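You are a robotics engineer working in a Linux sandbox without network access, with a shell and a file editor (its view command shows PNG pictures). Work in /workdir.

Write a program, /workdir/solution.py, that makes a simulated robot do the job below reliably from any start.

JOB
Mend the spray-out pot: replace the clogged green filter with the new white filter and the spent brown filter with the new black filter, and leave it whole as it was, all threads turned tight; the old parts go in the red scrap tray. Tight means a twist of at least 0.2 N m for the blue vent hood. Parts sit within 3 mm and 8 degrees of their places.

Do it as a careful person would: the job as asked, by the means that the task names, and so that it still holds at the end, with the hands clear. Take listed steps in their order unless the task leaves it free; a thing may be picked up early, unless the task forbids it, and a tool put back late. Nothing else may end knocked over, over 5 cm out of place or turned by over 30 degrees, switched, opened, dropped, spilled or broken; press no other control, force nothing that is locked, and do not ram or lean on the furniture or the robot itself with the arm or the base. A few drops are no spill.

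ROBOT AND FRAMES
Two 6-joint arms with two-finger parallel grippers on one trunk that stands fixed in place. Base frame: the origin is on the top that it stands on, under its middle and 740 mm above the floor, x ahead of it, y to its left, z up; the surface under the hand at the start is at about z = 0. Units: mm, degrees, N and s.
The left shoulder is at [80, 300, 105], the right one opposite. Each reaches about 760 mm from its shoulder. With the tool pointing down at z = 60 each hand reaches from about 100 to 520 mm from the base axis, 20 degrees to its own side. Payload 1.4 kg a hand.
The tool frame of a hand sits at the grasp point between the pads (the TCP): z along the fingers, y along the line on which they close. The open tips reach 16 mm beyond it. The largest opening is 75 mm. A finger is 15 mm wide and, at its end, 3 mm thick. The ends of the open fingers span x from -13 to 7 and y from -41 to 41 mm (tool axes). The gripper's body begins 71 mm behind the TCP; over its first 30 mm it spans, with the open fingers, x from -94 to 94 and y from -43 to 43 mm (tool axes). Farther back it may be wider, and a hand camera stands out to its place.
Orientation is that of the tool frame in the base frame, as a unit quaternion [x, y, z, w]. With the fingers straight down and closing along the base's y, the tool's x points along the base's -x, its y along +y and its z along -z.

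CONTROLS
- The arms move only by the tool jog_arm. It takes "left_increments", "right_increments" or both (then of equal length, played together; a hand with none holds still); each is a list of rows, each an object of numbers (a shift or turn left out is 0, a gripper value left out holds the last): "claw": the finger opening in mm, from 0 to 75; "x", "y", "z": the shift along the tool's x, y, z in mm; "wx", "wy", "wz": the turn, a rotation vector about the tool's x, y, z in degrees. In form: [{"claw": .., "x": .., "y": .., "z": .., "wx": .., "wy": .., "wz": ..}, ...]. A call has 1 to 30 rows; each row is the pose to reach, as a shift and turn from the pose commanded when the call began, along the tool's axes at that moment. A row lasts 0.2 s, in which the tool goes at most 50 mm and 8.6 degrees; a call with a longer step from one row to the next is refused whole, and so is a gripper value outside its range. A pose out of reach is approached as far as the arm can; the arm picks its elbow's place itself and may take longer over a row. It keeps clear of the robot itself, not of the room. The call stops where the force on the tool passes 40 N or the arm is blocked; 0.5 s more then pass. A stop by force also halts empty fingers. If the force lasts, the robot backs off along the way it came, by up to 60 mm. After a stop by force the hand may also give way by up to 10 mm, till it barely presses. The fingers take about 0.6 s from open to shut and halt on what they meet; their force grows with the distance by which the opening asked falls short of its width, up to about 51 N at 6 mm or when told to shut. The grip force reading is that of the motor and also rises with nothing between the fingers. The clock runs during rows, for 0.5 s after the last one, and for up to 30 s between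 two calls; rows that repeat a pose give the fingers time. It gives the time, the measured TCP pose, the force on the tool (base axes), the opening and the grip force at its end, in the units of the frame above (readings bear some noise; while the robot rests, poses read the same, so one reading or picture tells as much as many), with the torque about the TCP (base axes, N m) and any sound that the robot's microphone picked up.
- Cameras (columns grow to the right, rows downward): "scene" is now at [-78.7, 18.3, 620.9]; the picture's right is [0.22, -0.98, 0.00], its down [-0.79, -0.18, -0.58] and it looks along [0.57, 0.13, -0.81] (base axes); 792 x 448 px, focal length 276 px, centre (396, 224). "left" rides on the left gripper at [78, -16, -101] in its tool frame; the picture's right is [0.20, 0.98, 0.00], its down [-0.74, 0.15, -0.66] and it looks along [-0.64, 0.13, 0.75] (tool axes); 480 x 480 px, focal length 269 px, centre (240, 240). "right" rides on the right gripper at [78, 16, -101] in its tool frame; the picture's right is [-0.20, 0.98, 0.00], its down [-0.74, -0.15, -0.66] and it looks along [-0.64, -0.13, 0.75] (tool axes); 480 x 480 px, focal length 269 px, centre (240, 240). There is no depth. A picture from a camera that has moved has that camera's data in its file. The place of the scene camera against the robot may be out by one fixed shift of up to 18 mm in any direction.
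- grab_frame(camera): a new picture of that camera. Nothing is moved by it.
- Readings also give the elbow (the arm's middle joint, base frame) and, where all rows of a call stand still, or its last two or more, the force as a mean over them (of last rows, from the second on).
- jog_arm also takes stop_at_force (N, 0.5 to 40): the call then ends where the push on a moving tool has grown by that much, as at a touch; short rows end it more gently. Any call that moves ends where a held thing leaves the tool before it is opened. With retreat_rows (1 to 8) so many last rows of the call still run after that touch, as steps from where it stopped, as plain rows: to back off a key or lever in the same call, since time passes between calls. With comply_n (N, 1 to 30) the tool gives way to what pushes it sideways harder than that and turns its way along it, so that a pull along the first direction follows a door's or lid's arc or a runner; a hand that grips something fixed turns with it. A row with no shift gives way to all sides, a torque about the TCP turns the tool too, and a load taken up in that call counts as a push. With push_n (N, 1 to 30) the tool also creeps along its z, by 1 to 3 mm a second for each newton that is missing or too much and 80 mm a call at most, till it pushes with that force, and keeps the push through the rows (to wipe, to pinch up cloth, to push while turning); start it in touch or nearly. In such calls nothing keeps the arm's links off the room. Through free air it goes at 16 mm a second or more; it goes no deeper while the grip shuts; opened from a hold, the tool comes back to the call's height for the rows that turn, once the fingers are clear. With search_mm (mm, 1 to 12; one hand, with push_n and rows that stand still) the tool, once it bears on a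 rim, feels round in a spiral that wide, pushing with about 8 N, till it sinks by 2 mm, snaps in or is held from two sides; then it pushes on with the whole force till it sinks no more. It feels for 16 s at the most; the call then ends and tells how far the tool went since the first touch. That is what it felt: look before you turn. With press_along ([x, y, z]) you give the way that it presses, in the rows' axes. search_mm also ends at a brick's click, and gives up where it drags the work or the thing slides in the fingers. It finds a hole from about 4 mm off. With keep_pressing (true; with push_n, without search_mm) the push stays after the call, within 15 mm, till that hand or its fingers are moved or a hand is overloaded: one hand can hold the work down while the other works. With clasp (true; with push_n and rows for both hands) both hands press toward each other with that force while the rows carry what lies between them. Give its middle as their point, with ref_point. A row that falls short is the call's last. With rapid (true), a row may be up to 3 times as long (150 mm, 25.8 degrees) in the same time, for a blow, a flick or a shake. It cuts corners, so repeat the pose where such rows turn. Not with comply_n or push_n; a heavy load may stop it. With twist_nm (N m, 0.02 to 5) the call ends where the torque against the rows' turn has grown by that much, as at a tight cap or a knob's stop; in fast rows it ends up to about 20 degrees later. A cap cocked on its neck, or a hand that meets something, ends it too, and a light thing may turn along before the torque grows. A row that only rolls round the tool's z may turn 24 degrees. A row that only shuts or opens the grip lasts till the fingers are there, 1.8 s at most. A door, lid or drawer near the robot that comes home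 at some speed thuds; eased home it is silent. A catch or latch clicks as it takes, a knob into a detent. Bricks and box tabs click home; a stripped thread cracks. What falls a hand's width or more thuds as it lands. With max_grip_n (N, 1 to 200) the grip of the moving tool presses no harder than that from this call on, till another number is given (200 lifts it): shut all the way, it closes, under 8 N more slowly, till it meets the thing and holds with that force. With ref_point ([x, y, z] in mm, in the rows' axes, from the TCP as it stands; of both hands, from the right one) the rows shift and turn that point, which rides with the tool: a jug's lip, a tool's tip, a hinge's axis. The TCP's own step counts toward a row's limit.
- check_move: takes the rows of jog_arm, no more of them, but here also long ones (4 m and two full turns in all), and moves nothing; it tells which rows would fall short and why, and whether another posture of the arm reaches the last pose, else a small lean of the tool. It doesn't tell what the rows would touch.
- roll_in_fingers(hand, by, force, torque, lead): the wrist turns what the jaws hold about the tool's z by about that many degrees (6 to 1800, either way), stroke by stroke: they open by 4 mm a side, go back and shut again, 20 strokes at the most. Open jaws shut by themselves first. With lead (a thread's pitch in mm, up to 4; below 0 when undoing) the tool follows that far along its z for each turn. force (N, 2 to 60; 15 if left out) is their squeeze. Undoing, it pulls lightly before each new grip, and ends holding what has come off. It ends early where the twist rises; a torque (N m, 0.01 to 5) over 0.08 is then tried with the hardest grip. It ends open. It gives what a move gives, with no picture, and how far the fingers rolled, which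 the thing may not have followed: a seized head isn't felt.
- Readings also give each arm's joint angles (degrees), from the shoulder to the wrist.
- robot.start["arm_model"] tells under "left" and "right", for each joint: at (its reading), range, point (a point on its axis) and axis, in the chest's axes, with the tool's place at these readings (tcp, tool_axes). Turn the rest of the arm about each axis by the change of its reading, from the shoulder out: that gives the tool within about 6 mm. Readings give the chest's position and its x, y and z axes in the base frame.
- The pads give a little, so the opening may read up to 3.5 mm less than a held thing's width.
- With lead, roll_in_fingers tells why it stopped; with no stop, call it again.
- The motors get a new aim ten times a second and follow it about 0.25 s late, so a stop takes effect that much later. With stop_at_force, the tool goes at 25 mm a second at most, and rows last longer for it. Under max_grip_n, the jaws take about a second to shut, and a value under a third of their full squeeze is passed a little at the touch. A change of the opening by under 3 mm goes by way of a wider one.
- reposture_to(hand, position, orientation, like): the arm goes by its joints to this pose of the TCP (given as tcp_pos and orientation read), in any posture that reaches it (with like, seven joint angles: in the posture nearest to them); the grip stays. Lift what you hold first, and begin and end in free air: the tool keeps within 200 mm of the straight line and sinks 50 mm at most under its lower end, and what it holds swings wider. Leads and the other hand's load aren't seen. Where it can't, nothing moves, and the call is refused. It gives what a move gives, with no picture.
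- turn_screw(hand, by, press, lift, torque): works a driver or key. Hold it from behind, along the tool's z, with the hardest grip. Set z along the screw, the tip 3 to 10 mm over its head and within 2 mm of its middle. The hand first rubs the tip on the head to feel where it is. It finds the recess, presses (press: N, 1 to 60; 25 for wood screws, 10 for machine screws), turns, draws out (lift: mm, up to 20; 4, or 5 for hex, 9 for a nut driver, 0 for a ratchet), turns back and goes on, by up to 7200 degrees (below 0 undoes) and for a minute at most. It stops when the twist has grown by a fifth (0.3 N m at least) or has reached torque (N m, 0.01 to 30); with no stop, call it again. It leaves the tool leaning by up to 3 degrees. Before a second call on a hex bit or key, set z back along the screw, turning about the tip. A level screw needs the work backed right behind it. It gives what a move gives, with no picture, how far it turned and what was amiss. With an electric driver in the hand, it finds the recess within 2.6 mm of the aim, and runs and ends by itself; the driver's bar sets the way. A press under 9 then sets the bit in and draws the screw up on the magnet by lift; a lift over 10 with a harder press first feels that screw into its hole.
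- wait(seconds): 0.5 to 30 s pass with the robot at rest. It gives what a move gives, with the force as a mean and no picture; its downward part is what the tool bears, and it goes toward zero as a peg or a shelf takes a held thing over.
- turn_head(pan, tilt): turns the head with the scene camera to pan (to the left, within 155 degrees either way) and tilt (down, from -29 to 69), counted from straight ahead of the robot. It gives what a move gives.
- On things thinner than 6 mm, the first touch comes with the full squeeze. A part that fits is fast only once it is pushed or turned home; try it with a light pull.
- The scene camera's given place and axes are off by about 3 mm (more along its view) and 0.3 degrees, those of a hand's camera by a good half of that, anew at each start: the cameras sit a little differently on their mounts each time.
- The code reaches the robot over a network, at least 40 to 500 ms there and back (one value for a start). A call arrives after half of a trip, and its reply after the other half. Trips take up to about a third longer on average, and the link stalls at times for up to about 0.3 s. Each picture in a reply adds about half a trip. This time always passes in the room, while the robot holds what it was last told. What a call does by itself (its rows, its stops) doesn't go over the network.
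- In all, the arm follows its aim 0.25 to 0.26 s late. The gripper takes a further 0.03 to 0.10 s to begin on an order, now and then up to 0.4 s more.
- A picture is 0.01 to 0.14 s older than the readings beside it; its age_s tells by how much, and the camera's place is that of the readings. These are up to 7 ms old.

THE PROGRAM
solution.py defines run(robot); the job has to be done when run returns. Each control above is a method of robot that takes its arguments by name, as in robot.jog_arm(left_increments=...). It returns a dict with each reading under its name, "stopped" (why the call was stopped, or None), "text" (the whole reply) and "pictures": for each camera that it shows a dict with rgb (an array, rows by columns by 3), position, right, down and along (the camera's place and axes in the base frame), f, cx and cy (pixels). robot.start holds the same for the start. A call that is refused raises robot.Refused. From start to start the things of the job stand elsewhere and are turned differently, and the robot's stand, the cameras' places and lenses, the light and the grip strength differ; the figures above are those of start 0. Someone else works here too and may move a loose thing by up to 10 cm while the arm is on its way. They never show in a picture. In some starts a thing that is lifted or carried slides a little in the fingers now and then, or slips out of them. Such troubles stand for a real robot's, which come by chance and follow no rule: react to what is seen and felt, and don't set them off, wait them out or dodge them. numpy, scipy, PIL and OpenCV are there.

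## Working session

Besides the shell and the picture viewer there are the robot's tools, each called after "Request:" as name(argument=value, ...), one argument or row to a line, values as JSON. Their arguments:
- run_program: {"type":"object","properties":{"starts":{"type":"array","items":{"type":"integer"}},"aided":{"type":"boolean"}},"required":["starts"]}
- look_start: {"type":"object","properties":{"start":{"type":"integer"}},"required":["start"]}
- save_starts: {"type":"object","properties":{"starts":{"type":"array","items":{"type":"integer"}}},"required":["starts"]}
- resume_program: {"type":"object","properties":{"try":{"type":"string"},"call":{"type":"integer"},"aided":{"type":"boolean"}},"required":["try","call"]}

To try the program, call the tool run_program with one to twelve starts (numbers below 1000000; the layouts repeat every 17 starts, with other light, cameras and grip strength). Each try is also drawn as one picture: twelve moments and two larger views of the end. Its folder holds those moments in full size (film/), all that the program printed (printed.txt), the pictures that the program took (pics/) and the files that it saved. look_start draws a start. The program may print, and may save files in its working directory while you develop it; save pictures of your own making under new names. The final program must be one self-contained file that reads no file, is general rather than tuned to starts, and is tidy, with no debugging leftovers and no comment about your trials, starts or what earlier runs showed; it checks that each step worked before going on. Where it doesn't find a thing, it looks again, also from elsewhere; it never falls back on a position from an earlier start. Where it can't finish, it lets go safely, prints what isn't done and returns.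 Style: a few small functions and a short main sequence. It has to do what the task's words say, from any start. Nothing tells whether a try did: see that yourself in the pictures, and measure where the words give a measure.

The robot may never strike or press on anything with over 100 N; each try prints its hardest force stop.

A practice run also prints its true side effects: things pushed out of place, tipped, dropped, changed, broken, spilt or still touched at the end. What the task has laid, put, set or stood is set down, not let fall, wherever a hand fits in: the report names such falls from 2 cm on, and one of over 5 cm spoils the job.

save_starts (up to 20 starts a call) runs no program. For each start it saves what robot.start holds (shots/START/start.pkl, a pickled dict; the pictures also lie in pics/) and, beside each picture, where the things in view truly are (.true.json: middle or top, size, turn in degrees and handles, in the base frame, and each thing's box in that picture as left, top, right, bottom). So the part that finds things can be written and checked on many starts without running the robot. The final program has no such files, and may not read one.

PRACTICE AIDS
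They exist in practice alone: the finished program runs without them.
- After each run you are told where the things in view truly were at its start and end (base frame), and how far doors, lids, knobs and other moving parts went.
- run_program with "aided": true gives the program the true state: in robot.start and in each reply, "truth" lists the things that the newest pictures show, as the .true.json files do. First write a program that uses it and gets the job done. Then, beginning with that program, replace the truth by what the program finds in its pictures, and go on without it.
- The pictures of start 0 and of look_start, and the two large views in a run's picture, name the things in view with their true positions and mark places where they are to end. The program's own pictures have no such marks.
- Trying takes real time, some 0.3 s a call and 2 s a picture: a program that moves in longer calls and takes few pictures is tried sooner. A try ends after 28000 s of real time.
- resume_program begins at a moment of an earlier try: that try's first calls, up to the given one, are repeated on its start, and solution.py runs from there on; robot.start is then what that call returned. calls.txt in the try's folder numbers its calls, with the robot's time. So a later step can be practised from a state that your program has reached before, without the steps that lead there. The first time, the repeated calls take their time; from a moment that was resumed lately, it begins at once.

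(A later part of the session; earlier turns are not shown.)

```bash
cd /workdir && ls && wc -l src/*.py && cat build.sh && cat src/a_geometry.py src/b_shapes.py src/c_vision.py
```

```text
__pycache__
an1.py
build.sh
dev.py
devtail.py
dv.py
exp1.py
geo.py
geo2.py
geo3.py
kin.py
lg.py
lo.sh
o1.txt
o2.txt
ovs.py
pics
runs
shots
show.py
solution.py
src
src_old
start0
t_col.py
t_leaf.py
t_leaf2.py
t_plan.py
t_scene.py
t_spot.py
t_tray.py
tile.py
v1.py
vis0.py
   94 src/a_geometry.py
   82 src/b_shapes.py
  144 src/c_vision.py
  187 src/d_things.py
  105 src/e_arms.py
   66 src/f_plan.py
   59 src/g_bench.py
  219 src/h_steps.py
  956 total
#!/bin/bash
# build.sh [final | extra dev file]
cd /workdir
cat src/[a-h]_*.py > solution.py
if [ "$1" != final ]; then cat devtail.py $1 >> solution.py; fi
python -m pyflakes solution.py 2>/dev/null | head; python -c "import ast;ast.parse(open('solution.py').read())"
"""Mend the spray-out pot: hood off, old filters to the scrap tray, new ones on, hood tight.

The head camera finds things roughly. Every grip and fit is then aimed with the hand's own camera,
by matching the outline of the thing to the picture, because the arms' readings are millimetres
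and degrees off. The hands lean outward, as the wrist cannot point straight down at the height of
the hood, and so the hood is turned in strokes of the whole hand about the hood's axis.

Poses are 4 x 4 matrices; units are mm, degrees, N and N m.
"""
from functools import cached_property
from itertools import product

import cv2
import numpy as np
from numpy.linalg import inv, norm
from scipy import ndimage
from scipy.spatial.distance import cdist
from scipy.spatial.transform import Rotation


class Trouble(Exception):
    """A step did not work."""


# ---------------------------------------------------------------- geometry

AHEAD, LEFT, UP = np.eye(3)


def frame(at=(0, 0, 0), turn=(0, 0, 0)):
    """The pose at a point, turned by a rotation vector. Takes arrays of both as well."""
    at, turn = np.broadcast_arrays(at, turn)
    pose = np.zeros(at.shape[:-1] + (4, 4))
    axes = Rotation.from_rotvec(np.radians(turn).reshape(-1, 3)).as_matrix()
    pose[..., :3, :3], pose[..., :3, 3], pose[..., 3, 3] = axes.reshape(at.shape + (3,)), at, 1
    return pose


def spin(angle, axis=UP):
    return frame(turn=np.multiply.outer(angle, axis))


def rise(height):
    return frame(np.multiply.outer(height, UP))


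def turn_of(pose):
    return Rotation.from_matrix(pose[..., :3, :3]).as_rotvec(degrees=True)


def apply(pose, points):
    return np.asarray(points, float) @ pose[:3, :3].T + pose[:3, 3]


def upright(at, axis=UP):
    """The pose at a point with z along an axis, reached by the least tilt."""
    return frame(at, angle_between(axis, UP) * unit(np.cross(UP, axis)))


def unspun(pose):
    return upright(pose[:3, 3], pose[:3, 2])


def between(start, end, count=100):
    """Poses on the straight way from one pose to another."""
    share, change = np.linspace(0, 1, count)[:, None], inv(start) @ end
    return start @ frame(share * change[:3, 3], share * turn_of(change))


def apart(a, b):
    return norm(a[:3, 3] - b[:3, 3])


def unit(v):
    return v / (norm(v, axis=-1, keepdims=True) + 1e-9)


def heading_of(v):
    return np.degrees(np.arctan2(v[..., 1], v[..., 0]))


def angle_between(a, b):
    return np.degrees(np.arccos(np.clip(unit(a) @ unit(b), -1, 1)))


def circle(count):
    angles = np.linspace(0, 2 * np.pi, count, endpoint=False)
    return np.c_[np.cos(angles), np.sin(angles), np.zeros(count)]


def grid(xs, ys):
    return np.stack(np.meshgrid(xs, ys, 0.0, indexing='ij'), axis=-1)[:, :, 0]


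# ---------------------------------------------------------------- shapes

ANY, DARK, BRIGHT, LIGHT_LINE, DARK_LINE = range(5)  # how an edge looks; DARK: darker inside


class Shape:
    """The edges that a thing shows. They run anticlockwise as seen, with the thing on their left.

    drums (x, radius, bottom, top) are solid and hide edges; rings (x, y, radius, z, look) are level
    circles; sides (x, radius, bottom, top, look) are a drum's contours; lines are (start, end, look).
    """

    def __init__(self, drums=(), rings=(), sides=(), lines=()):
        self.drums, self.rings, self.sides, self.lines = drums, rings, sides, lines

    def edges(self, eye):
        """Points, directions and looks of the edges that are visible from eye."""
        runs, lines = [], list(self.lines)
        for x, y, radius, z, look in self.rings:
            out = circle(int(np.clip(3 * radius, 10, 72)))
            runs.append(([x, y, z] + radius * out, out[:, [1, 0, 2]] * [-1, 1, 0], [look] * len(out)))
        for (x, radius, bottom, top, look), way in product(self.sides, (1, -1)):
            to_eye = eye[:2] - [x, 0]
            angle = np.arctan2(to_eye[1], to_eye[0]) + way * np.arccos(min(radius / norm(to_eye), 1))
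            ends = [(x + radius * np.cos(angle), radius * np.sin(angle), z) for z in (bottom, top)]
            lines.append((*ends[::way], look))
        for start, end, look in lines:
            span = np.subtract(end, start)
            count = int(np.clip(norm(span) / 3, 2, 16))
            along = (np.arange(count)[:, None] + 0.5) / count
            runs.append((start + along * span, np.tile(unit(span), (count, 1)), [look] * count))
        points, directions, looks = (np.concatenate(column) for column in zip(*runs))
        seen, ray = np.ones(len(points), bool), eye - points
        for x, radius, bottom, top in self.drums:
            enter, leave = np.sort(([bottom + 0.4, top - 0.4] - points[:, 2:]) / ray[:, 2:]).clip(0, 1).T
            off = points[:, :2] - [x, 0]
            nearest = np.clip(-(off * ray[:, :2]).sum(1) / (ray[:, :2] ** 2).sum(1), enter, leave)
            seen &= (leave <= enter) | (norm(off + nearest[:, None] * ray[:, :2], axis=1) > radius - 0.4)
        return points[seen], directions[seen], looks[seen]


def chain(corners, look):
    return [(a, b, look) for a, b in zip(corners, corners[1:])]


# The pot's origin is the foot of its post, on top of the threaded neck; x points away from the fork.
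POST_FOOT, POST_HEIGHT, HOOD_SEAT, THREAD_LENGTH = 106, 33, -8, 6
POT_DRUMS = [(0, 8, 0, 31), (0, 24, -8, 0), (-17, 48, -24, -9), (-17, 43, -84, -24), (-17, 47, -96, -83),
             (-17, 66, -106, -96)]
POT_RINGS = [(-17, 0, 47.8, -10.7, ANY), (-17, 0, 47.9, -23.7, DARK), (-17, 0, 66.2, -96.4, ANY),
             (-17, 0, 66, -106, DARK), (-17, 0, 47, -96.3, DARK)]
POT_SIDES = [(-17, 48, -24, -10, ANY)]
HOODED_POT = Shape(POT_DRUMS + [(0, 29, -8, 44)], POT_RINGS, POT_SIDES + [(0, 29, 0, 36, ANY)] * 2)
POST_RINGS = [(0, 0, 8, z, DARK_LINE) for z in (7, 15, 23)] + [(0, 0, 24, 0, ANY)]
OPEN_POTS = [Shape(POT_DRUMS + [(0, 22.5, 0, stack)] * bool(stack), POT_RINGS + POST_RINGS,
                   POT_SIDES + [(0, 8, 0, 30, ANY)] + [(0, 22.5, 0, stack, ANY)] * 2 * bool(stack))
             for stack in (0, 16, 32)]

# A filter's and the hood's origin is the middle of its underside.
WHITE_FILTER = Shape([(0, 22.4, 0, 16)], [(0, 0, 22.2, 16, BRIGHT), (0, 0, 9.3, 16, DARK), (0, 0, 22.4, 0, ANY)],
                     [(0, 22.4, 1, 15, ANY)])
DARK_FILTER = Shape([(0, 22, 0, 15.5)], [(0, 0, 22.3, 15.4, LIGHT_LINE), (0, 0, 9.3, 16, ANY),
                                         (0, 0, 22.5, 0, DARK)], [(0, 22.4, 2, 14, ANY)])
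HOOD = Shape([(0, 28.6, 0, 45.5)],
             [(0, 0, 28.7, 45.3, ANY), (0, 0, 29.3, 0.5, ANY)] + [(x, y, 3, 46, DARK) for x, y, _ in 17 * circle(8)],
             [(0, 29, 2, 44, ANY)])

# The leaflet's origin is the middle of its foot; it leans back toward x.
LEAFLET_TOP, LEAFLET_SIDE = np.array([151, 0, 263]), 213 * LEFT
LEAFLET = Shape(lines=chain([LEAFLET_SIDE, -LEAFLET_SIDE, LEAFLET_TOP - LEAFLET_SIDE, LEAFLET_TOP + LEAFLET_SIDE,
                             LEAFLET_SIDE], BRIGHT))

# The contour of one finger in the tool frame, y counted outward from its pad.
FINGER = np.array([[-44.5, 0.7, -34.6], [-6.9, 0, 14.5], [5.6, 0, 15.2], [7.1, 2.1, 14.1], [7.7, 6.6, -13.4],
                   [-4.6, 31.7, -46.1]])


def finger_contours(gap):
    one = FINGER + gap / 2 * LEFT
    return one[::-1], one * [1, -1, 1]


# ---------------------------------------------------------------- seeing

CELL = 2.5
PLAN = grid(np.arange(-60, 640, CELL), np.arange(-600, 600, CELL))  # the table from above
WORKSPACE = (PLAN[..., 0] > 20) & (norm(abs(PLAN) - [60, 300, 0], axis=-1) < 540)


class View:
    """A picture with its camera. `free` marks the pixels that the hand does not cover."""

    def __init__(self, picture, shift=(0, 0, 0)):
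        axes = Rotation.from_matrix(np.array([picture['right'], picture['down'], picture['along']]).T)
        self.pose = frame(np.add(picture['position'], shift), axes.as_rotvec(degrees=True))
        self.focal, self.centre = picture['f'], np.array([picture['cx'], picture['cy']]) - 0.5
        self.rgb = cv2.GaussianBlur(picture['rgb'].astype(np.float32), (0, 0), 0.6)
        self.grey = self.rgb.mean(axis=2)
        self.free = np.pad(np.ones(np.subtract(self.grey.shape, 6), np.uint8), 3)

    def project(self, points):
        local = apply(inv(self.pose), points)
        return local[..., :2] / np.maximum(local[..., 2:], 1) * self.focal + self.centre

    def cover(self, points):
        hull = cv2.convexHull(self.project(points).reshape(-1, 2).round().astype(np.int32))
        cv2.fillConvexPoly(self.free, hull, 0)
        cv2.polylines(self.free, [hull], True, 0, 3)

    @staticmethod
    def sample(image, pixels):
        count = pixels.size // 2
        rows = np.resize(pixels.astype(np.float32), (count // 1024 + 1, 1024, 2))
        values = cv2.remap(image, rows, None, cv2.INTER_LINEAR).reshape(-1, *image.shape[2:])
        return values[:count].reshape(pixels.shape[:-1] + image.shape[2:])

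    def at(self, image, points):
        return self.sample(image, self.project(points))

    @cached_property
    def tones(self):
        """Lightness, redness and blueness as logarithms, against the table's colour."""
        red, green, blue = np.moveaxis(np.log(self.rgb + 4), -1, 0)
        tones = np.dstack([np.log(self.grey + 4), red - green, blue - green])
        table = self.at(tones, PLAN[WORKSPACE & (self.at(self.free, PLAN) > 0) & (PLAN[..., 0] < 450)])
        greyish = table[(table[:, 1] < 0.45) & (table[:, 0] > 3.7)]
        return tones - np.median(greyish if len(greyish) else tones.reshape(-1, 3), axis=0)

    def trace(self, shape, pose):
        """The shape's edges: points, their pixels, outward normals in the picture, looks."""
        points, directions, looks = shape.edges(apply(inv(pose), self.pose[:3, 3]))
        pixels = self.project(apply(pose, points))
        along = unit(self.project(apply(pose, points + directions)) - pixels)
        return points, pixels, along[:, ::-1] * [-1, 1], looks

    def contrast(self, pixels, normals, looks, reach):
        """Offsets along the normals, and how well the picture shows each edge at them."""
        offsets = np.arange(-reach - 2, reach + 2.1, 0.5)
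        grey = self.sample(self.grey, pixels[..., None, :] + offsets[:, None] * normals[:, None])
        step = grey[..., 6:-2] - grey[..., 2:-6]
        inner, outer = grey[..., 4:-4] - grey[..., :-8], grey[..., 4:-4] - grey[..., 8:]
        found = np.choose(looks[:, None], [abs(step), step, -step, np.minimum(inner, outer),
                                           -np.maximum(inner, outer)])
        return offsets[4:-4], found / (grey.mean(axis=-1, keepdims=True) + 10)

    def nearest_edges(self, pixels, normals, looks, reach):
        """How far along its normal each edge lies, and a weight for it."""
        offsets, found = self.contrast(pixels, normals, looks, reach + 0.5)
        peaks = np.where(found[:, 1:-1] >= np.maximum(found[:, :-2], found[:, 2:]), found[:, 1:-1], 0).clip(0)
        best = np.argmax(np.sqrt(peaks) * np.exp(-0.5 * (offsets[1:-1] / reach) ** 2), axis=1)
        rows = np.arange(len(best))
        a, b, c = (found[rows, best + k] for k in range(3))
        fraction = np.clip((c - a) / np.maximum(2 * b - a - c, 1e-6), -1, 1)
        return offsets[best + 1] + fraction / 4, np.clip((peaks[rows, best] - 0.03) / 0.15, 0, 1)


def fit(view, shape, start, spread, reaches=(5, 4, 3, 2, 1.5, 1.5)):
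    """Draw a pose onto the picture's edges. spread: how far its shift and turn may plausibly be off.

    Returns the share of the outline that matches, and the pose.
    """
    change, stiffness = np.zeros(6), np.array(spread, float) ** -2
    for reach in reaches:
        trials = change + 0.1 * np.eye(7, 6, -1)
        pose, *nearby = start @ frame(trials[:, :3], trials[:, 3:])
        traced = view.trace(shape, pose)
        shown = view.sample(view.free, traced[1]) > 0
        if shown.mean() < 0.3:
            return 0.0, start
        points, pixels, normals, looks = (column[shown] for column in traced)
        offsets, weights = view.nearest_edges(pixels, normals, looks, reach)
        slopes = 10 * ((view.project([apply(near, points) for near in nearby]) - pixels) * normals).sum(axis=2).T
        step = np.zeros(6)
        for _ in range(4):
            trust = 0.5 * weights / (1 + (4 * (offsets - slopes @ step) / reach) ** 2)
            step = np.linalg.solve(slopes.T @ (trust[:, None] * slopes) + np.diag(stiffness),
                                   slopes.T @ (trust * offsets) - stiffness * change)
        change += step
    match = np.mean(weights * np.exp(-((offsets - slopes @ step) / 0.7) ** 2))
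    return float(match), start @ frame(change[:3], change[3:])


def best_of(scored):
    return max(scored, key=lambda entry: entry[0], default=(0.0, None))


def search(view, shape, guesses, radius, spread):
    """Slide each guessed pose about within a radius, fit the likeliest, return the best match and pose."""
    steps = CELL * np.arange(-(radius // CELL), radius // CELL + 1)
    shifts = grid(steps, steps).reshape(-1, 3)
    starts = []
    for guess in guesses:
        points, _, normals, looks = (column[::2] for column in view.trace(shape, guess))
        pixels = view.project(apply(guess, points) + shifts[:, None])
        shown = view.sample(view.free, pixels) > 0
        strength = np.clip(view.contrast(pixels, normals, looks, 1.5)[1].max(axis=-1) / 0.3, 0, 1)
        scores = (strength * shown).sum(axis=1) / np.maximum(shown.sum(axis=1), 0.5 * len(points))
        for _ in range(2):
            best = scores.argmax()
            starts.append((scores[best], frame(shifts[best]) @ guess))
            scores[norm(shifts - shifts[best], axis=1) < 6] = 0
    starts.sort(key=lambda entry: -entry[0])
    return best_of(fit(view, shape, pose, spread) for score, pose in starts[:6] if score > 0)


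def patches(view, image, z, inside, outside, least, count, headings=(0,), size=40, region=WORKSPACE):
    """Poses at height z where the image is higher inside than outside (tests on x and y), best first."""
    shown = view.at(view.free, PLAN + z * UP).astype(np.float32)
    plan = view.at(image.astype(np.float32), PLAN + z * UP) * shown
    steps = np.arange(-size, size + 1, CELL)

    def mean_over(test, heading):
        kernel = test(*apply(spin(-heading), grid(steps, steps)).T[:2]).T.astype(np.float32)
        return cv2.filter2D(plan, -1, kernel) / np.maximum(cv2.filter2D(shown, -1, kernel), kernel.sum() / 2)

    scores = np.array([mean_over(inside, heading) - mean_over(outside, heading) for heading in headings])
    best = scores.max(axis=0) * region
    peaks = np.argwhere((best == ndimage.maximum_filter(best, 13)) & (best > least))
    return [frame(PLAN[i, j] + z * UP, headings[scores[:, i, j].argmax()] * UP)
            for i, j in sorted(peaks, key=lambda cell: -best[tuple(cell)])[:count]]


def band(inner, outer):
    return lambda x, y: (np.hypot(x, y) >= inner) & (np.hypot(x, y) <= outer)
```

```bash
cd /workdir && cat src/d_things.py src/e_arms.py
```

```text
# ---------------------------------------------------------------- things

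CLOSE, WIDE = 7.5, 30  # how far from its last place a thing is sought


def balls(centres, radius):
    """Rows of x, y, z and radius: the room that something takes up."""
    centres = np.reshape(centres, (-1, 3))
    return np.c_[centres, np.broadcast_to(radius, len(centres))]


class Thing:
    """Something on the table; pose is where it was last seen."""
    pose = None

    def room(self, pose):
        return balls(apply(pose, self.bulk[:, :3]), self.bulk[:, 3])

    def see(self, view, radius):
        """Look for it within a radius of its last place; unless that is a close one, then anywhere in the view."""
        match, pose = (0, None) if self.pose is None else self.near(view, self.pose, radius)
        if match < self.sure and radius > CLOSE:
            match, pose = best_of([(match, pose), *self.anywhere(view)])
        found = match >= (self.sure if radius > CLOSE else self.likely)
        if found:
            self.pose = pose
        return found


class Leaflet(Thing):
    name, likely, sure = 'leaflet', 0.5, 0.6
    bulk = balls(grid(np.linspace(0, 1, 11), np.linspace(-1, 1, 15)) @ [LEAFLET_TOP, LEAFLET_SIDE, UP], 15)

    def near(self, view, pose, radius):
        return fit(view, LEAFLET, pose, (10, radius, 8, 0.3, 0.5, 3), (12, 8, 6, 4, 3, 2))

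    def anywhere(self, view):
        feet = patches(view, view.tones[..., 0].clip(-0.2, 0.5), 0, lambda x, y: (abs(x - 7) < 6) & (abs(y) < 213),
                       lambda x, y: (abs(x + 7) < 6) & (abs(y) < 213), 0.05, 5, range(-66, 67, 3), 220, True)
        return [self.near(view, foot @ frame(slide * LEFT), 30) for foot in feet for slide in (-50, -25, 0, 25, 50)]


class Filter(Thing):
    radius, height, grip_height, squeeze, opening = 22.5, 16, 7, 15, 64
    likely, sure, spread = 0.2, 0.36, (5, 5, 5, 8, 8, 1)
    variants = np.r_[[np.eye(4)], rise(8) @ frame(turn=18 * circle(6)) @ rise(-8)]
    bulk = balls(15 * circle(8) + 8 * UP, 9)

    def __init__(self, colour):
        self.colour, self.name = colour, colour + ' filter'
        self.shape = WHITE_FILTER if colour == 'white' else DARK_FILTER

    def tones_at(self, view, pose):
        return np.median(view.at(view.tones, apply(pose, 15.5 * circle(24) + self.height * UP)), axis=0)

    def colour_at(self, view, pose):
        light, red, blue = self.tones_at(view, pose)
        if max(abs(red), abs(blue)) < 0.25:
            return 'white' if light > -0.5 else 'black'
        if blue < -0.25 and light < -0.1:
            return 'brown' if red > 0.2 else 'green'

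    def near(self, view, pose, radius):
        match, pose = search(view, self.shape, pose @ self.variants, radius, self.spread)
        return (match, pose) if match and self.colour_at(view, pose) == self.colour else (0, None)

    def anywhere(self, view):
        light = view.tones[..., 0]
        if self.colour == 'white':
            tops = patches(view, light, 19, band(11, 19), lambda x, y: band(0, 7)(x, y) | band(26, 28)(x, y), 0.1, 10)
        else:
            tops = patches(view, -light.clip(-1.2, 0), 19, band(11, 19), band(27, 36), 0.1, 20)
        return [self.near(view, top @ rise(-self.height), 5) for top in tops]


class Hood(Thing):
    name, shape = 'hood', HOOD
    radius, height, grip_height, squeeze, opening = 29, 46, 28, 35, 75
    likely, sure, spread = 0.4, 0.5, (5, 5, 5, 4, 4, 10)
    variants = spin(np.arange(-18, 19, 9))
    bulk = balls([17 * circle(8) + z * UP for z in (12, 34)], 13)

    def near(self, view, pose, radius):
        return search(view, HOOD, pose @ self.variants, radius, self.spread)

    def anywhere(self, view):
        blue = (view.tones[..., 2] - view.tones[..., 1]).clip(0, 1)
        return [self.near(view, top @ rise(-self.height), 12) for z in (0, POST_FOOT + HOOD_SEAT)
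                for top in patches(view, blue, z + self.height, band(0, 28), band(33, 40), 0.15, 3)]


class Pot(Thing):
    """parts lists what sits on it, from the bottom up."""
    name, likely, sure, spread = 'pot', 0.35, 0.42, (6, 6, 6, 3, 3, 10)
    bulk = np.r_[balls(36 * circle(12) + [-17, 0, -21], 13), balls(56 * circle(12) + [-17, 0, -100], 11),
                 balls([(-17, 0, -55)], 48), balls([(0, 0, 8), (0, 0, 24), (-44, 0, -3), (-50, 0, 1)], 9),
                 balls(np.linspace((-60, 0, 5), (-105, 0, 12), 6), 5), balls([(-112, 0, 24), (-120, 0, 32)], 14)]

    def __init__(self, filters, hood):
        self.parts, self.hood = [*filters, hood], hood

    def seat(self, part):
        """Where a part comes to lie when it is put on."""
        below = self.parts.index(part) if part in self.parts else len(self.parts)
        return self.pose @ rise(HOOD_SEAT + THREAD_LENGTH if part is self.hood else part.height * below)

    def holds(self, part):
        return part in self.parts

    def see(self, view, radius):
        found = self.see_by_hood(view, radius) if self.holds(self.hood) else super().see(view, radius)
        for part in self.parts:
            if found and part is not self.hood:
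                part.pose = self.seat(part)
        return found

    def see_by_hood(self, view, radius):
        if not self.hood.see(view, radius):
            return False
        starts = unspun(self.hood.pose) @ rise(-HOOD_SEAT - THREAD_LENGTH / 2) @ spin(np.arange(0, 360, 20))
        match, self.pose = best_of(fit(view, HOODED_POT, start, (0.3, 0.3, 3, 1, 1, 10)) for start in starts)
        return match >= self.likely

    def near(self, view, pose, radius, turns=(-15, 0, 15)):
        return search(view, OPEN_POTS[len(self.parts)], pose @ spin(turns), radius, self.spread)

    def anywhere(self, view):
        lids = patches(view, -view.tones[..., 0].clip(-0.8, 0), 80, band(0, 45), band(70, 80), 0.3, 4, size=80)
        return [self.near(view, lid @ spin(turn) @ frame((17, 0, 26)), 25, (-20, 0, 20))
                for lid in lids for turn in range(0, 360, 60)]


class Tray(Thing):
    name, slot = 'scrap tray', frame((0, 0, 0))
    bulk = balls(np.concatenate([np.linspace(a, b, 14, endpoint=False) for a, b, _ in chain(
        [(82, 67, 14), (-82, 67, 14), (-82, -67, 14), (82, -67, 14), (82, 67, 14)], ANY)]), 8)

    def seat(self, part):
        return self.slot

    def holds(self, part):
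        return (abs(apply(inv(self.pose), part.pose[:3, 3])) < [70, 55, 25]).all()

    def see(self, view, radius):
        """Lay its outline over the red in the picture, and pick the emptier half of it."""
        red = (view.tones[..., 1] > 0.45) * (view.free > 0) * np.float32(1)
        votes, steps = view.at(2 * red - view.free, PLAN + 18 * UP), np.arange(-110, 111, CELL)
        headings, scores = np.arange(0, 180, 4), []
        for heading in headings:
            outline = (abs(apply(spin(-heading), grid(steps, steps))) < [84, 69, 1]).all(axis=-1)
            scores.append(cv2.filter2D(votes, -1, np.float32(outline / outline.sum())) * WORKSPACE)
            if self.pose is not None:
                scores[-1] += 0.08 * np.cos(np.radians(heading - heading_of(self.pose[:, 0]))) ** 2
                scores[-1] -= 0.0005 * norm(PLAN - self.pose[:3, 3], axis=-1).clip(0, 100)
        turn, i, j = np.unravel_index(np.argmax(scores), np.shape(scores))
        if scores[turn][i, j] < 0.35:
            return False
        self.pose = frame(PLAN[i, j], headings[turn] * UP)
        taken = (view.free > 0) * np.float32((view.tones[..., 1] < 0.45) | (view.tones[..., 2] < -0.3))
        self.slot = min(self.pose @ frame([(-36, 0, 4), (36, 0, 4)]), key=lambda slot: view.at(
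            taken, apply(slot, np.r_[12 * circle(12), 20 * circle(24)] + 10 * UP)).sum() + 0.1 * apart(slot, self.slot))
        return True


class Spot(Thing):
    """A bare patch of table, clear of the other things and handy for both arms."""
    name = 'free spot'

    def __init__(self, view, things):
        light, red, blue = np.moveaxis(view.tones, -1, 0)
        bare = (ndimage.gaussian_gradient_magnitude(light, 1) < 0.035) & (light > -0.8) & (np.hypot(red, blue) < 0.2)
        clear = CELL * ndimage.distance_transform_edt(view.at(bare * view.free, PLAN) * (PLAN[..., 0] > 50))
        scores = 4 * clear.clip(0, 60) - 0.15 * norm(abs(PLAN) - [60, -300, 0], axis=-1).clip(380)
        for thing in things:
            scores += norm(PLAN - thing.pose[:3, 3] * [1, 1, 0], axis=-1).clip(0, 150)
        self.pose = frame(PLAN.reshape(-1, 3)[scores.argmax()])

    def seat(self, part):
        return self.pose

    def holds(self, part):
        return part.pose[2, 3] < 30

    def see(self, view, radius):
        return True


# ---------------------------------------------------------------- arms

# For each joint: the step from the joint before it, its axis, and the range that is used.
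JOINTS = [((0, 0, 0), UP, -140, 140), ((20, 0, 0), LEFT, -50, 118), ((0, 0, 264.1), LEFT, 30, 175),
          ((-59.9, 0, 245), LEFT, -88, 88), ((0, 0, 73.7), AHEAD, -88, 88), ((0, 0, 0), UP, -118, 118)]
WRIST_TO_TOOL = np.array([44, 0, 166.6])
GRIP_POINT = np.array([1.5, 0, 13])  # between the very tips, as the filters are flat
CAMERA = np.array([78, 16, -98])


class Arm:
    def __init__(self, robot, side):
        self.robot, self.side, self.sign = robot, side, 1 if side == 'right' else -1
        self.base = np.array([60, -300 * self.sign, 105])
        self.part, self.held, self.parked = None, None, False  # held: the part's pose in the tool frame
        self.read(robot.start)
        fingers = Shape(lines=[line for contour in finger_contours(self.gap) for line in chain(contour, DARK)])
        _, seen = fit(View(robot.start['pictures'][side]), fingers, self.pose, (2, 2, 2, 0.01, 0.01, 0.01),
                      (8, 6, 4, 3, 2, 1.5))
        self.camera_shift = (inv(seen) @ self.pose)[:3, 3]

    def read(self, reply):
        turn = Rotation.from_quat(reply[self.side + '_orientation']).as_rotvec(degrees=True)
        self.pose, self.gap = frame(reply[self.side + '_tcp_pos'], turn), reply[self.side + '_finger_gap']
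        self.reply = reply

    def take(self, part, pose):
        """Note that a part is in the fingers, and where."""
        held = inv(self.pose) @ pose
        self.part, self.held = part, held @ spin(heading_of(-held[0]))

    def view(self):
        """A picture from the hand. It also tells how a held part now sits in the fingers."""
        picture = self.robot.grab_frame(camera=self.side)['pictures'][self.side]
        view, part = View(picture, self.pose[:3, :3] @ self.camera_shift), self.part
        if part:
            match, pose = part.near(view, self.pose @ self.held, CLOSE)
            if match >= part.likely:
                self.take(part, pose)
            view.cover(apply(self.pose @ self.held, [(part.radius + 1) * circle(24) + z * UP for z in (0, part.height)]))
        for contour in finger_contours(self.gap):
            view.cover(apply(self.pose, contour))
        view.cover(apply(self.pose, grid([-60, 20], [-70, 70]) - 55 * UP))
        return view

    def joints(self, tools):
        """The joint angles for an array of tool poses."""
        wrist = tools[:, :3, 3] - tools[:, :3, :3] @ WRIST_TO_TOOL - self.base
        swing = heading_of(wrist)
        pitch, yaw, roll = Rotation.from_matrix((spin(-swing) @ tools)[:, :3, :3]).as_euler('YXZ').T
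        out, up = norm(wrist[:, :2], axis=1) - 20 - 73.7 * np.sin(pitch), wrist[:, 2] - 73.7 * np.cos(pitch)
        bend = np.arccos(np.clip((out ** 2 + up ** 2 - 264.1 ** 2 - 252.2 ** 2) / (2 * 264.1 * 252.2), -1, 1))
        shoulder = np.arctan2(out, up) - np.arctan2(252.2 * np.sin(bend), 264.1 + 252.2 * np.cos(bend))
        elbow = bend + np.arctan2(59.9, 245)
        return np.c_[swing, np.degrees([shoulder, elbow, pitch % (2 * np.pi) - shoulder - elbow, yaw, roll]).T]

    def links(self, joints):
        """The poses of the links, and last of the tool, for an array of joint angles."""
        poses = [frame(self.base)]
        for (step, axis, _, _), angles in zip(JOINTS, joints.T):
            poses.append(poses[-1] @ frame(step, np.outer(angles, axis)))
        return poses[1:] + [poses[-1] @ frame(WRIST_TO_TOOL)]

    def room(self, joints, gap, extra=np.empty((0, 4))):
        """Balls round the arm, for an array of joint angles; extra ones may be given in the tool frame."""
        _, upper, fore, _, _, _, tool = self.links(joints)
        finger = np.array([(4, 2, 12, 3), (-4, 2, 12, 3), (-4, 5, -8, 10), (-20, 12, -42, 22)]) + [0, gap / 2, 0, 0]
        hand = balls([CAMERA * [1, self.sign, 1], (35, 0, -100), (-43, 0, -100), (-44, 0, -165)], [24, 28, 52, 42])
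        pieces = [(upper, balls(np.linspace(0, 264, 6)[:, None] * UP, 42)),
                  (fore, balls(np.linspace((-60, 0, 60), (-60, 0, 245), 4), 38)),
                  (tool, np.r_[hand, finger, finger * [1, -1, 1, 1], extra])]
        return np.hstack([np.dstack([local[:, :3] @ link[:, :3, :3].swapaxes(1, 2) + link[:, None, :3, 3],
                                     np.tile(local[:, 3], (len(joints), 1))]) for link, local in pieces])

    def send(self, poses, claws, **options):
        """One row for each pose. They are taken from the measured pose, which cancels the arm's sag."""
        steps = inv(self.pose) @ poses
        rows = [dict(zip(('x', 'y', 'z', 'wx', 'wy', 'wz'), row)) for row in np.c_[steps[:, :3, 3], turn_of(steps)].tolist()]
        if claws is not None:
            rows = [dict(row, claw=float(claws)) for row in rows]
        self.read(self.robot.jog_arm(**{self.side + '_increments': rows}, **options))
        self.parked = False
        if self.part and self.gap < 2 * self.part.radius - 8:
            part, self.part = self.part, None
            part.pose = None
            raise Trouble(f'the {part.name} slipped out of the fingers')

    def follow(self, path, pace=30, turn_pace=6, claw=None, **options):
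        """Go along a dense path of poses, so many mm and degrees a row. Returns why it stopped, if so."""
        moves = inv(path[:-1]) @ path[1:]
        effort = np.cumsum(np.maximum(norm(moves[:, :3, 3], axis=1) / pace, norm(turn_of(moves), axis=1) / turn_pace))
        marks = np.linspace(0, effort[-1], int(effort[-1]) + 2)[1:]
        rows = path[1:][np.searchsorted(effort, marks)]
        for batch in np.array_split(rows, len(rows) // 30 + 1):
            self.send(batch, claw, **options)
            if self.reply['stopped']:
                return self.reply['stopped']

    def move(self, goal, pace=12, **options):
        return self.follow(between(self.pose, goal), pace, **options)

    def set_fingers(self, gap, **options):
        self.send(np.array([self.pose] * 2), gap, **options)
```

```bash
cd /workdir && cat src/f_plan.py src/g_bench.py src/h_steps.py
```

```text
# ---------------------------------------------------------------- planning

HEAD_POLE = balls(np.linspace((-20, 0, 0), (-60, 0, 500), 12), [58] + [35] * 11)
LEANS, HEADINGS, STROKE = (12, 16, 20, 24, 28, 32, 36), np.arange(-105, 106, 15), 90
TOO_TIGHT, HOVER = 6, 55


def hold(part, lean):
    """The pose that a part is meant to have in the tool frame."""
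    return frame(GRIP_POINT) @ inv(frame(part.grip_height * UP, (180 - lean) * LEFT))


def tool_for(place, heading, held):
    """The tool pose, facing a heading, that goes with a held part being at a place."""
    return unspun(place) @ spin(heading) @ inv(held)


def tightness(arm, joints, gap, obstacles, load=np.empty((0, 4))):
    """For each set of joint angles, how near the arm comes to things and to its limits: 0 is roomy."""
    room = arm.room(joints, gap, load)
    upper_arm, others = room[:, :6], room[:, 6:]
    centres, radii = others[..., :3], others[0, :, 3]
    clear = (cdist(centres.reshape(-1, 3), obstacles[:, :3]) - obstacles[:, 3]).min(axis=1).reshape(len(joints), -1)
    own = norm(centres[:, 4:, None] - upper_arm[:, None, :, :3], axis=-1).min(axis=2) - upper_arm[0, 0, 3]
    clear[:, 4:] = np.minimum(clear[:, 4:], own)
    clear = np.minimum(clear, centres[..., 2] + np.where(radii < 20, 20, -12))
    limits = np.array([joint[2:] for joint in JOINTS]).T
    margins = np.c_[(clear - radii) / np.clip(radii, 6, 22), (joints - limits[0] - 2) / 6, (limits[1] - 2 - joints) / 6]
    return ((1 - margins).clip(0) ** 2).sum(axis=1) + TOO_TIGHT * (margins[:, -12:].min(axis=1) < 0)


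def best_heading(arm, part, place, held, obstacles, turning=False):
    """The cost and heading of the roomiest way down to a place; turning asks room for strokes too."""
    headings = heading_of(place[:3, 3] - arm.base) + HEADINGS
    tools = rise([0, 25, HOVER])[:, None] @ tool_for(place, headings, held)
    costs = tightness(arm, arm.joints(tools.reshape(-1, 4, 4)), part.opening, obstacles).reshape(3, -1)
    strokes = ndimage.maximum_filter1d(costs[0], STROKE // 15 + 1, mode='constant', cval=np.inf) if turning else 0
    costs = costs.max(axis=0) + strokes + (HEADINGS / 120) ** 2 + (norm((place[:3, 3] - arm.base)[:2]) / 500) ** 4
    return costs.min(), headings[costs.argmin()]


def postures(arm, swings, reaches=(170, 230, 300, 370), heights=(190, 240, 290), leans=(25, 42)):
    """Joint angles with the hand held high."""
    tools = [frame(arm.base * [1, 1, 0]) @ spin(swing) @ frame((reach, 0, z), (180 - lean) * LEFT)
             for swing, reach, z, lean in product(swings, reaches, heights, leans)]
    return arm.joints(np.array(tools))


def route(arm, goal, obstacles):
    """A dense path of tool poses to a goal: straight in the joints, or by way of a high posture."""
    start, end = arm.joints(np.array([arm.pose, goal]))
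    high = postures(arm, [start[0], end[0]]).reshape(2, -1, 6)
    plans = [[start, end]] + [[start, *way, end] for a, b in zip(*high) for way in ([a], [b], [a, b])]

    def sampled(plan, count):
        lengths = np.cumsum([0, *norm(np.diff(plan, axis=0) * [1, 1, 1, 0.5, 0.5, 0.3], axis=1)])
        return np.array([np.interp(np.linspace(0, lengths[-1], count), lengths, q) for q in np.transpose(plan)]).T, lengths[-1]

    load = arm.part.room(arm.held) if arm.part else np.empty((0, 4))
    scores = []
    for joints, length in (sampled(plan, 40) for plan in plans):
        costs = tightness(arm, joints, arm.gap, obstacles, load)
        scores.append(length * (0.1 + costs.mean()) + 30 * costs.max())
    return arm.links(sampled(plans[np.argmin(scores)], 400)[0])[-1]


# ---------------------------------------------------------------- the bench

class Bench:
    """The robot and what it knows of the things before it."""

    def __init__(self, robot):
        self.robot, self.arms = robot, [Arm(robot, side) for side in ('left', 'right')]
        self.green, self.brown, self.white, self.black = map(Filter, ('green', 'brown', 'white', 'black'))
        self.hood, self.tray, self.leaflet = Hood(), Tray(), Leaflet()
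        self.pot = Pot([self.green, self.brown], self.hood)
        self.things = [self.leaflet, self.pot, self.tray, self.hood, self.green, self.brown, self.white, self.black]

    def other(self, arm):
        return self.arms[arm is self.arms[0]]

    def obstacles(self, arm, ignored=None, alone=False):
        """Balls round all that an arm could hit; alone leaves out the other arm."""
        other = self.other(arm)
        rooms = [thing.room(thing.pose) for thing in self.things
                 if thing.pose is not None and thing not in (ignored, arm.part)]
        return np.vstack([HEAD_POLE, *rooms] + ([] if alone else [other.room(other.joints(other.pose[None]), 75)[0]]))

    def travel(self, arm, goal, claw=None):
        stopped = arm.follow(route(arm, goal, self.obstacles(arm)), claw=claw)
        if stopped or apart(arm.pose, goal) > 20:
            raise Trouble(f'the {arm.side} hand was held up on its way')

    def withdraw(self, arm, swing=0):
        """Hold a hand high and close in, swung inward by about so much."""
        choices = postures(arm, arm.sign * (swing - np.array([0, 10, 20, 35])), (220, 180), (200, 230), (20, 30))
        costs = tightness(arm, choices, 75, self.obstacles(arm)) + 0.02 * np.arange(len(choices))
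        self.travel(arm, arm.links(choices)[-1][costs.argmin()])
        arm.parked = swing == 0

    def park(self, *arms):
        for arm in arms:
            if not arm.parked:
                self.withdraw(arm)

    def head_view(self):
        return View(self.robot.grab_frame(camera='scene')['pictures']['scene'])

    def views(self):
        """Ever more thorough looks over the table."""
        yield self.head_view()
        self.park(*self.arms)
        yield self.head_view()
        for arm in self.arms:
            for swing in (-25, 25, 60, 90):
                self.withdraw(arm, swing)
                yield arm.view()
                yield self.head_view()
            self.park(arm)

    def find(self, thing):
        if not any(thing.see(view, WIDE) for view in self.views()):
            raise Trouble(f'the {thing.name} is nowhere to be seen')


# ---------------------------------------------------------------- steps

UNDO, DO_UP = 1, -1
PUSH, TIGHT = 12, 0.35
RETRIES = np.array([(0, 0, 0), (2.5, 0, 0), (-2.5, 0, 0), (0, 2.5, 0), (0, -2.5, 0), (5, 0, 0), (-5, 0, 0)])


def survey(bench):
    """Draw both hands back and note where everything is."""
    for view in (View(bench.robot.start['pictures']['scene']), None):
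        view = view or bench.head_view()
        for thing in (bench.leaflet, bench.pot, bench.tray, bench.white, bench.black):
            thing.see(view, WIDE)
        bench.park(*bench.arms)
    for thing in (bench.pot, bench.tray, bench.white, bench.black):
        if thing.pose is None:
            bench.find(thing)


def choose_arm(bench, part, places, turning=False):
    """The arm that serves some places best, set to the lean that suits them; None if there is none."""
    choices = []
    for arm, lean in product(bench.arms, LEANS):
        obstacles = bench.obstacles(arm, part, alone=True)
        costs = [best_heading(arm, part, place, hold(part, lean), obstacles, turning and place is part.pose)[0]
                 for place in places]
        if max(costs) < TOO_TIGHT:
            choices.append((-sum(costs) - ((lean - 20) / 20) ** 2, (arm, lean)))
    if choices:
        arm, lean = best_of(choices)[1]
        arm.held = hold(part, lean)
        bench.park(bench.other(arm))
        return arm


def reach_over(bench, arm, part, thing, place, turning=False):
    """Bring the hand above place(), till a look at the thing from there confirms it. Returns the heading."""
    for _ in range(4):
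        aimed = place()
        cost, heading = best_heading(arm, part, aimed, arm.held, bench.obstacles(arm, part), turning)
        if cost >= TOO_TIGHT:
            break
        bench.travel(arm, rise(HOVER + 10) @ tool_for(aimed, heading, arm.held), None if arm.part else part.opening)
        if not thing.see(arm.view(), WIDE):
            bench.find(thing)
            bench.park(bench.other(arm))
        elif apart(aimed, place()) < 35:
            return heading
    raise Trouble(f'the {arm.side} hand cannot get at the {thing.name}')


def close_in(arm, thing, place, heading, height, tolerance):
    """Move and look by turns, till the hand is truly so high above place()."""
    for _ in range(4):
        aimed = place()
        stopped = arm.move(rise(height) @ tool_for(aimed, heading, arm.held))
        if stopped or not thing.see(arm.view(), CLOSE) or apart(aimed, place()) > 15:
            raise Trouble(f'the {thing.name} is not where it was')
        if apart(arm.pose, rise(height) @ tool_for(place(), heading, arm.held)) < tolerance:
            return


def grip(arm, part):
    arm.set_fingers(0, max_grip_n=part.squeeze)
    if abs(arm.gap - 2 * part.radius + 1) > 5:
        raise Trouble(f'the fingers did not close on the {part.name}')


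def strokes(bench, arm, heading, way):
    """Set the open hand on the hood again and again, and yield the path of each stroke."""
    hood, angles = bench.hood, heading + way * STROKE * np.array([0, 0.5, -0.5])
    seen = []
    for before, angle in zip([heading, *angles], angles):
        arm.follow(tool_for(hood.pose, np.linspace(before, angle, 100), arm.held))
        if not hood.see(arm.view(), CLOSE):
            raise Trouble('the hood is not where it was')
        seen.append([*hood.pose[:3, 3], *turn_of(unspun(hood.pose))])
    # The hood seems to move as the hand goes round it, so the stroke follows a curve through the three looks.
    sweep = np.linspace(angles[2], angles[1], 101)
    curve = np.vander(sweep, 3) @ np.polyfit(angles, seen, 2)
    path = frame(curve[:, :3], curve[:, 3:]) @ spin(sweep) @ inv(arm.held)
    while True:
        close_in(arm, hood, lambda: hood.pose, sweep[0], 0, 1.5)
        path = frame(tool_for(hood.pose, sweep[0], arm.held)[:3, 3] - path[0, :3, 3]) @ path
        grip(arm, hood)
        yield path
        arm.set_fingers(hood.opening)
        arm.follow(path[norm(path[:, :3, :3] - arm.pose[:3, :3], axis=(1, 2)).argmin() + 1::-1])


def unscrew(bench, arm, heading):
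    for count, path in enumerate(strokes(bench, arm, heading, UNDO)):
        if count < 9:
            arm.follow(path, **({'push_n': PUSH, 'press_along': (-arm.pose[2, :3]).tolist()} if count == 0 else {}))
        else:
            arm.follow(path[:51])
            return


def tighten(bench):
    hood, pot = bench.hood, bench.pot
    arm = choose_arm(bench, hood, [hood.pose], turning=True)
    heading = reach_over(bench, arm, hood, pot, lambda: hood.pose, turning=True)
    for count, path in zip(range(12), strokes(bench, arm, heading, DO_UP)):
        if arm.follow(path, turn_pace=4, twist_nm=TIGHT, push_n=PUSH, press_along=(-arm.pose[2, :3]).tolist()):
            break
    let_go(arm, hood)
    pot.see(arm.view(), CLOSE)


def pick_up(bench, part, goal):
    pot = bench.pot
    source = pot if pot.holds(part) else part
    screwed = source is pot and part is bench.hood
    arm = choose_arm(bench, part, [part.pose, goal.seat(part)], screwed) or choose_arm(bench, part, [part.pose], screwed)
    if not arm:
        raise Trouble(f'neither hand can get at the {part.name}')
    heading = reach_over(bench, arm, part, source, lambda: part.pose, screwed)
    close_in(arm, source, lambda: part.pose, heading, 20, 5)
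    close_in(arm, source, lambda: part.pose, heading, 0, 2)
    if screwed:
        unscrew(bench, arm, heading)
    else:
        grip(arm, part)
    arm.take(part, arm.pose @ arm.held)
    if source is pot:
        pot.parts.remove(part)
    arm.move(rise(HOVER) @ arm.pose, 6)
    return arm


def lower(arm, z):
    """Go straight down till the held part rests, at most till its underside is at height z."""
    for _ in range(5):
        before = arm.pose
        drop = (arm.pose @ arm.held)[2, 3] - z
        if drop < 1 or not arm.move(rise(-drop) @ arm.pose, 3, stop_at_force=6) or apart(before, arm.pose) < 2:
            return


def let_go(arm, part):
    arm.part = None
    arm.set_fingers(part.opening)
    arm.move(rise(HOVER) @ arm.pose)


def put_on_post(bench, arm, part, heading):
    pot = bench.pot
    clear = (32 if part is bench.hood else POST_HEIGHT) + 7 - (pot.seat(part) - pot.pose)[2, 3]
    for offset in RETRIES:
        close_in(arm, pot, lambda: frame(apply(spin(heading), offset)) @ pot.seat(part), heading, clear, 1)
        lower(arm, pot.seat(part)[2, 3] - 4)
        if (arm.pose @ arm.held)[2, 3] < pot.seat(part)[2, 3] + 6:
            return pot.parts.append(part)
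        arm.move(rise(7) @ arm.pose)
    raise Trouble(f'the {part.name} does not go onto the pot')


def put_down(bench, arm, goal):
    part = arm.part
    heading = reach_over(bench, arm, part, goal, lambda: goal.seat(part))
    if goal is bench.pot:
        put_on_post(bench, arm, part, heading)
    else:
        arm.move(rise(30) @ tool_for(frame(goal.seat(part)[:3, 3]), heading, arm.held))
        lower(arm, -15)
    part.pose = arm.pose @ arm.held
    let_go(arm, part)
    view = arm.view()
    if not (part.see(view, CLOSE) and goal.see(view, CLOSE) and goal.holds(part)):
        raise Trouble(f'the {part.name} has not stayed in its place')


def free_spot(bench):
    return Spot(bench.head_view(), [thing for thing in (bench.pot, bench.white, bench.black) if thing.pose is not None])


def bring(bench, part, goal=None):
    """Take a part to the pot, the tray, or else a free spot on the table."""
    goal = goal or free_spot(bench)
    if part.pose is None:
        bench.find(part)
    put_down(bench, pick_up(bench, part, goal), goal)


def free_hands(bench):
    """Set down what a hand holds, and get the fingers clear."""
    for arm in bench.arms:
        if arm.part:
            put_down(bench, arm, free_spot(bench))
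        elif not arm.parked:
            let_go(arm, bench.hood)


def persist(bench, step, *arguments):
    for _ in range(4):
        try:
            step(bench, *arguments)
            return True
        except (Trouble, bench.robot.Refused) as trouble:
            print(trouble)
            free_hands(bench)
    return False


def run(robot):
    bench = Bench(robot)
    steps = [('find the things', survey),
             ('take the hood off', bring, bench.hood),
             ('scrap the brown filter', bring, bench.brown, bench.tray),
             ('scrap the green filter', bring, bench.green, bench.tray),
             ('fit the white filter', bring, bench.white, bench.pot),
             ('fit the black filter', bring, bench.black, bench.pot),
             ('put the hood on', bring, bench.hood, bench.pot),
             ('turn the hood tight', tighten)]
    while steps and persist(bench, *steps[0][1:]):
        steps.pop(0)
    bench.park(*bench.arms)
    print('Not done: ' + ', '.join(step[0] for step in steps) if steps else 'The pot is mended.')
```

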